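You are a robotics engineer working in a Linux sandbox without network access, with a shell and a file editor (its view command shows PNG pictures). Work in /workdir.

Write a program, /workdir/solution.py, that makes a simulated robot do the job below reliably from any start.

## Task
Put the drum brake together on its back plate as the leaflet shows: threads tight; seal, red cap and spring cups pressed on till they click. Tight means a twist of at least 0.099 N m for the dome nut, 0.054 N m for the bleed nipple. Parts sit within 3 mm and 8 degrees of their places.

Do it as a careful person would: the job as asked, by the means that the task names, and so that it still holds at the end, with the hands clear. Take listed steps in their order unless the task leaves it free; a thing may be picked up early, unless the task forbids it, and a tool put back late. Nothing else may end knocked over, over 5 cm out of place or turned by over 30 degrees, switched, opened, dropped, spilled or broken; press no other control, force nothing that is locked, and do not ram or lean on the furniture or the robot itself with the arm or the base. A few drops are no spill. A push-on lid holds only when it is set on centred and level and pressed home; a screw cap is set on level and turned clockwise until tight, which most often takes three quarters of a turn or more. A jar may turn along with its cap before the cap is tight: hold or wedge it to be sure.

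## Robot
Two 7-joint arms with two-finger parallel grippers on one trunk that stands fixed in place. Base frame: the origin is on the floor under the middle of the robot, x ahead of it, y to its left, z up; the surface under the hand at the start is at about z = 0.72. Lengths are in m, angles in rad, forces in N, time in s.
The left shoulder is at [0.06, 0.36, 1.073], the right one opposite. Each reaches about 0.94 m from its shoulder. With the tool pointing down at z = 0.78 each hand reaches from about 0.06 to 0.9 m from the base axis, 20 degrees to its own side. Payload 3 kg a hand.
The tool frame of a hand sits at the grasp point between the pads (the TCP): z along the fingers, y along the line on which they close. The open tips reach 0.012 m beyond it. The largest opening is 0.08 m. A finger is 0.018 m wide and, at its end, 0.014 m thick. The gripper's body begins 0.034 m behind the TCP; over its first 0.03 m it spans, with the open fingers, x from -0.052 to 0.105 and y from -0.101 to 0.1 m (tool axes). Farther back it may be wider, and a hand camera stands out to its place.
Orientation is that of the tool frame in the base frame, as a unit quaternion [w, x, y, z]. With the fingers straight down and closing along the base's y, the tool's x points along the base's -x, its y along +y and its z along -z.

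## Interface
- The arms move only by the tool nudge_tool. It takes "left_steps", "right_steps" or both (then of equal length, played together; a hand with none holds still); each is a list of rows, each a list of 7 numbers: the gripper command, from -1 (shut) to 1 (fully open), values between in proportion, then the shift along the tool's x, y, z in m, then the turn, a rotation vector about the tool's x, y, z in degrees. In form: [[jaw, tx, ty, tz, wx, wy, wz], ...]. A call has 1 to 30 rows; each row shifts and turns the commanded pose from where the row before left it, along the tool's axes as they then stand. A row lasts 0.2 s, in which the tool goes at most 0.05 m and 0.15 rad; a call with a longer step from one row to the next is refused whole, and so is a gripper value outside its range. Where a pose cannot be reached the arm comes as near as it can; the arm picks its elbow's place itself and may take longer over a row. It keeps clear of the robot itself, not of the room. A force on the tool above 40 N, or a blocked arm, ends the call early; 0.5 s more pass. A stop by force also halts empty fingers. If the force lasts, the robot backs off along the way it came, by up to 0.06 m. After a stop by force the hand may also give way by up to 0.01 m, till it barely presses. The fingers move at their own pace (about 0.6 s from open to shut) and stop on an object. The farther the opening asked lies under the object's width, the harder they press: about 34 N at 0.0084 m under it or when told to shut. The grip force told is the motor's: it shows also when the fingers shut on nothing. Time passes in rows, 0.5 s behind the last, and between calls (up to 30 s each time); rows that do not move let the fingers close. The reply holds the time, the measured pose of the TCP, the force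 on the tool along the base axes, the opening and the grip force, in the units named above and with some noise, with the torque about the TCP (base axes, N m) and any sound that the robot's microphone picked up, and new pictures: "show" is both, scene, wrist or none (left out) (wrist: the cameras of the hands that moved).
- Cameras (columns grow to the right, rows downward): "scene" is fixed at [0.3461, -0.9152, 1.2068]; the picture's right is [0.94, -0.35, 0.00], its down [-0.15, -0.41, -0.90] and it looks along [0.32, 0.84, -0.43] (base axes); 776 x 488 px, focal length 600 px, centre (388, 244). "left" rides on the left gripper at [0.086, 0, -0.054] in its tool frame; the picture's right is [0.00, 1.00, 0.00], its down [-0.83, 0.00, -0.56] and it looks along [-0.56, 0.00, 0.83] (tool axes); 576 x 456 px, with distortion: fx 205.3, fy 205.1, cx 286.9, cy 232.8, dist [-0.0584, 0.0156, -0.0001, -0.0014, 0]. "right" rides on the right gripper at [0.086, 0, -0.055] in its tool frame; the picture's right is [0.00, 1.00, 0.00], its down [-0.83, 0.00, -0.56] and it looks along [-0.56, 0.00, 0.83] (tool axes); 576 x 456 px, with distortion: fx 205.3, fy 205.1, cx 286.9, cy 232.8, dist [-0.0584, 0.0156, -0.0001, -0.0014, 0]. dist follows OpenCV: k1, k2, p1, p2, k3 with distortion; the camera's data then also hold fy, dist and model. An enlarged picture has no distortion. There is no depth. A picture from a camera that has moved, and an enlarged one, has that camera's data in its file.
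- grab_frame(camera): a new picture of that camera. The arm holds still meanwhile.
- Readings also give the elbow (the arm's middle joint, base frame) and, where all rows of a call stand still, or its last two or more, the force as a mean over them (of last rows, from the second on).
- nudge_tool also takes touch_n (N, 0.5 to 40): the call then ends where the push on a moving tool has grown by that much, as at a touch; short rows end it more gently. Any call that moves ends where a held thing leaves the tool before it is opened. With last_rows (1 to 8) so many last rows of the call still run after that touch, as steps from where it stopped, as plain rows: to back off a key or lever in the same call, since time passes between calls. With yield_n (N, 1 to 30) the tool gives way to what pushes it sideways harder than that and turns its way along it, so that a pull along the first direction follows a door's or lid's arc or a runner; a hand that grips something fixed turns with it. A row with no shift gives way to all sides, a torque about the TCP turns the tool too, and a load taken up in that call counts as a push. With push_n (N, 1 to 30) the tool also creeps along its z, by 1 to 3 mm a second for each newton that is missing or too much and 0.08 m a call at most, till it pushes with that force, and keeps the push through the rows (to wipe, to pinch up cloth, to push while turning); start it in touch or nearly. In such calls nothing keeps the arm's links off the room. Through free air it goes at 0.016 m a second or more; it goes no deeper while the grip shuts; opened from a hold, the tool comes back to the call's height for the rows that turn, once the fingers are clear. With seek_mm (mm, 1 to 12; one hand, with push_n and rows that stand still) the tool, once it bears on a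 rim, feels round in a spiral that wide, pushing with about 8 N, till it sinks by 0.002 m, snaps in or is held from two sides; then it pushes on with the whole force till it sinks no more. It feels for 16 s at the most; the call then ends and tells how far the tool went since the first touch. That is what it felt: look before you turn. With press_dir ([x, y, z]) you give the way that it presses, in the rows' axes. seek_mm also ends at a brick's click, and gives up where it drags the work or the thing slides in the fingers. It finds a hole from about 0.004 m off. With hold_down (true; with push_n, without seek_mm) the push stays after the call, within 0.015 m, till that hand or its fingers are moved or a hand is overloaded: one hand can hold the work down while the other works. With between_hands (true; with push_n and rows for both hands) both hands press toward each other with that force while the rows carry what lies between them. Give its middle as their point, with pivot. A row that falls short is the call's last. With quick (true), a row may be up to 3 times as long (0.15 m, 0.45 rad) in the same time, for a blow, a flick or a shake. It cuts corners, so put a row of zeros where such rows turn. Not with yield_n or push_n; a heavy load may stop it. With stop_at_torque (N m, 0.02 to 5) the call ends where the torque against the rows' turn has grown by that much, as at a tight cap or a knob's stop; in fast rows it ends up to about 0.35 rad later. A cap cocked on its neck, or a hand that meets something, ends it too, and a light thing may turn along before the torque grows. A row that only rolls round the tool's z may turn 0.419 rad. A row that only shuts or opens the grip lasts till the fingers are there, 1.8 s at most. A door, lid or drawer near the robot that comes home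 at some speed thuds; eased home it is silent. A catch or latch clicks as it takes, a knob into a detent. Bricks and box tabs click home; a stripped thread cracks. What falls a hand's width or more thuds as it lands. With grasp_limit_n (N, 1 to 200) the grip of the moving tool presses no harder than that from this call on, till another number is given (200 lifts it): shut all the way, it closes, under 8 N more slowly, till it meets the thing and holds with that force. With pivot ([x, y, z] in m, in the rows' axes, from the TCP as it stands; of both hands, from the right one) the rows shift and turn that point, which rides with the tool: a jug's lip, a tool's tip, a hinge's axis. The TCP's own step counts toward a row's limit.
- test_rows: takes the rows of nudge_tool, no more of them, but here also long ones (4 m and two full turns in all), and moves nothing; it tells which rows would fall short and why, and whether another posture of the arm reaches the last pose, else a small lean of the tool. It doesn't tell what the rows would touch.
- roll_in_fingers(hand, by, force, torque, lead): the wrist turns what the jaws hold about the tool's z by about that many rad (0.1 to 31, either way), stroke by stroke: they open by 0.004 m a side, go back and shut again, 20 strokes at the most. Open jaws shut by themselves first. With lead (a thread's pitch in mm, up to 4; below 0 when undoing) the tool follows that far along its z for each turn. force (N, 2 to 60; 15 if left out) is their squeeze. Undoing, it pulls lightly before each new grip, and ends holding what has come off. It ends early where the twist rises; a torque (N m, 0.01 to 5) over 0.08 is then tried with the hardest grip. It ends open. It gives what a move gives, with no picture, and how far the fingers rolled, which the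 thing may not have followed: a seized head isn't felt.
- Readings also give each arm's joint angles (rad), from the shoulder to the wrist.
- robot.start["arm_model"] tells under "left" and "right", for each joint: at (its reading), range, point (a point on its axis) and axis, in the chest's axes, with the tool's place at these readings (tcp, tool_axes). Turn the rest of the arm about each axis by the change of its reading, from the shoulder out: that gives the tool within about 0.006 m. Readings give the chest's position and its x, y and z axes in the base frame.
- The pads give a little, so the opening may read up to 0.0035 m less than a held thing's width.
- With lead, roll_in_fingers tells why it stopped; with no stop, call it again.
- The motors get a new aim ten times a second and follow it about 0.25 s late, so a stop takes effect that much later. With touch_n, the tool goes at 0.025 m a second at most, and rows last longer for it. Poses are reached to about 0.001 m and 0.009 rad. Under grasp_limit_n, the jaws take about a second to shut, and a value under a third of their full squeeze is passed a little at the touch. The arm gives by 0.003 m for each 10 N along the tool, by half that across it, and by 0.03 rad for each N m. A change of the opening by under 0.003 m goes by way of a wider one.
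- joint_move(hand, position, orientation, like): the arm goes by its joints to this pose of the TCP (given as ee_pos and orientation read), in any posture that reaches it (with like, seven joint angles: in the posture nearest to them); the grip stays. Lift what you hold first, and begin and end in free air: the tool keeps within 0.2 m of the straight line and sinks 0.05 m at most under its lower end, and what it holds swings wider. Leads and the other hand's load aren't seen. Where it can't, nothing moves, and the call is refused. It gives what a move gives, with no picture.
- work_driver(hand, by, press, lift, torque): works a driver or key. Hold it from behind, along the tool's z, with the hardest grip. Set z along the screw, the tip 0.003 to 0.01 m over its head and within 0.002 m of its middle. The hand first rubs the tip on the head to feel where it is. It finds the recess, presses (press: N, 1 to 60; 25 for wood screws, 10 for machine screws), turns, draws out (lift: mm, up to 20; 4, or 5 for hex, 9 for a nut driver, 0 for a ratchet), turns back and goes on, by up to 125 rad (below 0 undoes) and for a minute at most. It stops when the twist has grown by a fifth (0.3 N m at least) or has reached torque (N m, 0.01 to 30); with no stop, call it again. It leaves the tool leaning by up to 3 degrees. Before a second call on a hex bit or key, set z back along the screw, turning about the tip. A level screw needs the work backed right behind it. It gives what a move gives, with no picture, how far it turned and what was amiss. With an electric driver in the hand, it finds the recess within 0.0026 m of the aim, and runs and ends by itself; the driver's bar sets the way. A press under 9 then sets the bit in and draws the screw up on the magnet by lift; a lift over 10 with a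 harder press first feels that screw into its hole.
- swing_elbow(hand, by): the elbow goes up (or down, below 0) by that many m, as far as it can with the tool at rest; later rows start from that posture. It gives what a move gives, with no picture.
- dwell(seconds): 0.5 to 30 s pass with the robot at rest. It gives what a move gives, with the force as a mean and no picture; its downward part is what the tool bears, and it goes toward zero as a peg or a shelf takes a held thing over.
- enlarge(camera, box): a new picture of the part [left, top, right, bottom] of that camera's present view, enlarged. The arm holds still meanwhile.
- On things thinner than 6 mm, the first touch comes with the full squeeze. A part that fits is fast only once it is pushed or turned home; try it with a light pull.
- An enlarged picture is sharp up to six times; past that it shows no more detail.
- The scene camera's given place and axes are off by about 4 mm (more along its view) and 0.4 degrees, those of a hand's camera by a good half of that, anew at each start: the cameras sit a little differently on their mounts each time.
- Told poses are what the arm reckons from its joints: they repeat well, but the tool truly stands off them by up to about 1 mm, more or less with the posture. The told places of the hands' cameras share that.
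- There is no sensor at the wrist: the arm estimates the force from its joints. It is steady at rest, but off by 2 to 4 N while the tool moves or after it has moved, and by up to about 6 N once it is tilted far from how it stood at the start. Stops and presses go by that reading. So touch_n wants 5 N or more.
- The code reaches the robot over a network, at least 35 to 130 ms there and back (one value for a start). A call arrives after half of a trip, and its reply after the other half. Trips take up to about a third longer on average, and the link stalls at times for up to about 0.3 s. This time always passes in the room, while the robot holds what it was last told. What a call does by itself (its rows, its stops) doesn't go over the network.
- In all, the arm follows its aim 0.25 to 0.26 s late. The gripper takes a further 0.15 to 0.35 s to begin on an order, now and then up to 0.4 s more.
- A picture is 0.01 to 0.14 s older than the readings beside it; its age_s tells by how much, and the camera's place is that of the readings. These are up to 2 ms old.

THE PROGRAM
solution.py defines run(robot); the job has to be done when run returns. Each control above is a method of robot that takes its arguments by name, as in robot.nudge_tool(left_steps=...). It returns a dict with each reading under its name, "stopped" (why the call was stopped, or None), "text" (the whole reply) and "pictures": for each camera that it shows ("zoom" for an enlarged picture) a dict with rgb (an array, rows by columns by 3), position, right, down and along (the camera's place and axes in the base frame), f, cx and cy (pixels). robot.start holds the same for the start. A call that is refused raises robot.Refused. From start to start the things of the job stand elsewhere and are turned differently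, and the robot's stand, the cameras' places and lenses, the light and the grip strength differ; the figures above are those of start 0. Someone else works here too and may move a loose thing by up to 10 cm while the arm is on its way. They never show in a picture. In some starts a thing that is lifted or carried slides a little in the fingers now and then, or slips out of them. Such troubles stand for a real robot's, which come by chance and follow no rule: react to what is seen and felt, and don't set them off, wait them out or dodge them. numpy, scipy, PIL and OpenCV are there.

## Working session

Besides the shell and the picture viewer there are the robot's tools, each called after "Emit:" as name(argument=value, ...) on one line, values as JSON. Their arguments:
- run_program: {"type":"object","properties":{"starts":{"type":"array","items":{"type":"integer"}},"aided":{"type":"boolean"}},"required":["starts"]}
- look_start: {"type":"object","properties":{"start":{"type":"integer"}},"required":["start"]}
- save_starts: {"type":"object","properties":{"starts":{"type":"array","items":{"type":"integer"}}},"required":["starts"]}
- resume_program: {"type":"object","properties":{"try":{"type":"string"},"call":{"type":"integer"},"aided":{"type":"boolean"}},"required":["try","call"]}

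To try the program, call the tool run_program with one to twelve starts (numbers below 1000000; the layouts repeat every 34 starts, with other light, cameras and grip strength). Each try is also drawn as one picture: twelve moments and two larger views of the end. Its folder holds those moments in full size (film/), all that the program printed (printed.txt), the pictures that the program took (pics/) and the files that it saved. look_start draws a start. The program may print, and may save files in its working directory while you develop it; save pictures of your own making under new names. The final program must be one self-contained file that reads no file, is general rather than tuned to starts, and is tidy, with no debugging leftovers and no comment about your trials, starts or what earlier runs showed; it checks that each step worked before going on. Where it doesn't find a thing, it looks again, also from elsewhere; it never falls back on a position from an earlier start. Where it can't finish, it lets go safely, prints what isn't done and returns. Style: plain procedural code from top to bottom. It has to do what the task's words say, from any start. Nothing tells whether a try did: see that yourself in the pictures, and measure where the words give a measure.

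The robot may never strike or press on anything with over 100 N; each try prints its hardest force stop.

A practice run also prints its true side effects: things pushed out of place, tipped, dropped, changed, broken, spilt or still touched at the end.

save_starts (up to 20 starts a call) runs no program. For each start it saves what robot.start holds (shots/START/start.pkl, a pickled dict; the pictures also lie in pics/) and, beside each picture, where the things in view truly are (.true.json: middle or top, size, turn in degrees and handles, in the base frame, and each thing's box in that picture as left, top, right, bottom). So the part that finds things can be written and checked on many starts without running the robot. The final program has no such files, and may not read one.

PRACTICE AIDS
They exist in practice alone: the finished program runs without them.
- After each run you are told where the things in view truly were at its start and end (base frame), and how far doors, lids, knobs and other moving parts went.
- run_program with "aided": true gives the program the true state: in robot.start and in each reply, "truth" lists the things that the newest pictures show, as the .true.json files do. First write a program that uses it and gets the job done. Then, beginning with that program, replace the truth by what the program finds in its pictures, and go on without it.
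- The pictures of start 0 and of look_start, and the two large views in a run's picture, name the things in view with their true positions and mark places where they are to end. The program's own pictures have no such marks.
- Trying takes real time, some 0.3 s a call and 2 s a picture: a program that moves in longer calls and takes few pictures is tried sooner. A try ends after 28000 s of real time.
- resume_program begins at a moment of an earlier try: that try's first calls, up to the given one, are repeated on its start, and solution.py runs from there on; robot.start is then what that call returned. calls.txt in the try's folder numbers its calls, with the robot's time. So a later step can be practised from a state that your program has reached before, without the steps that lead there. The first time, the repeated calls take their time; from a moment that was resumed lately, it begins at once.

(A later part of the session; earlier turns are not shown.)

View /workdir/dev/m.png

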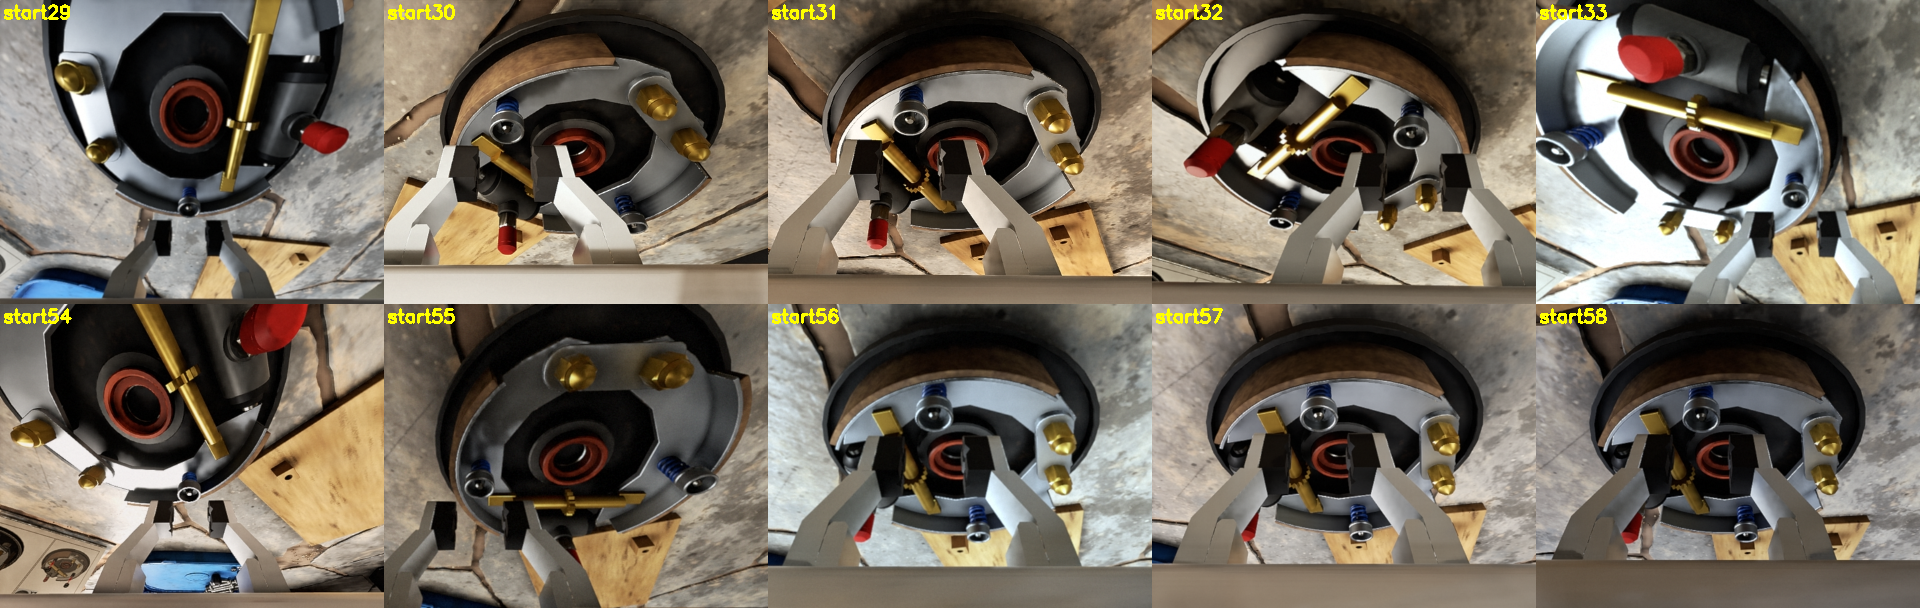

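View /workdir/runs/032_start56/film.png

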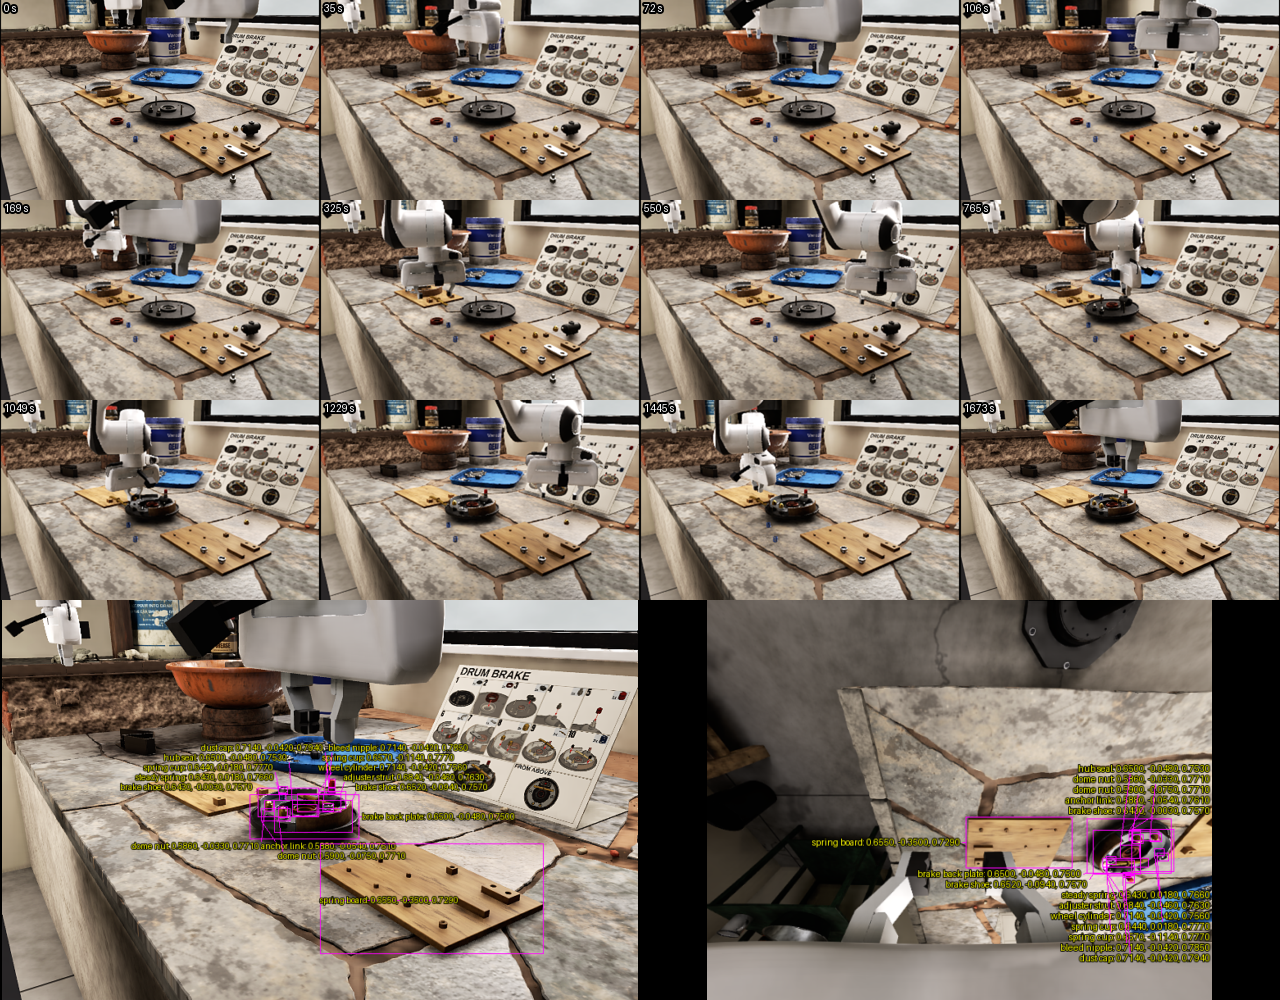

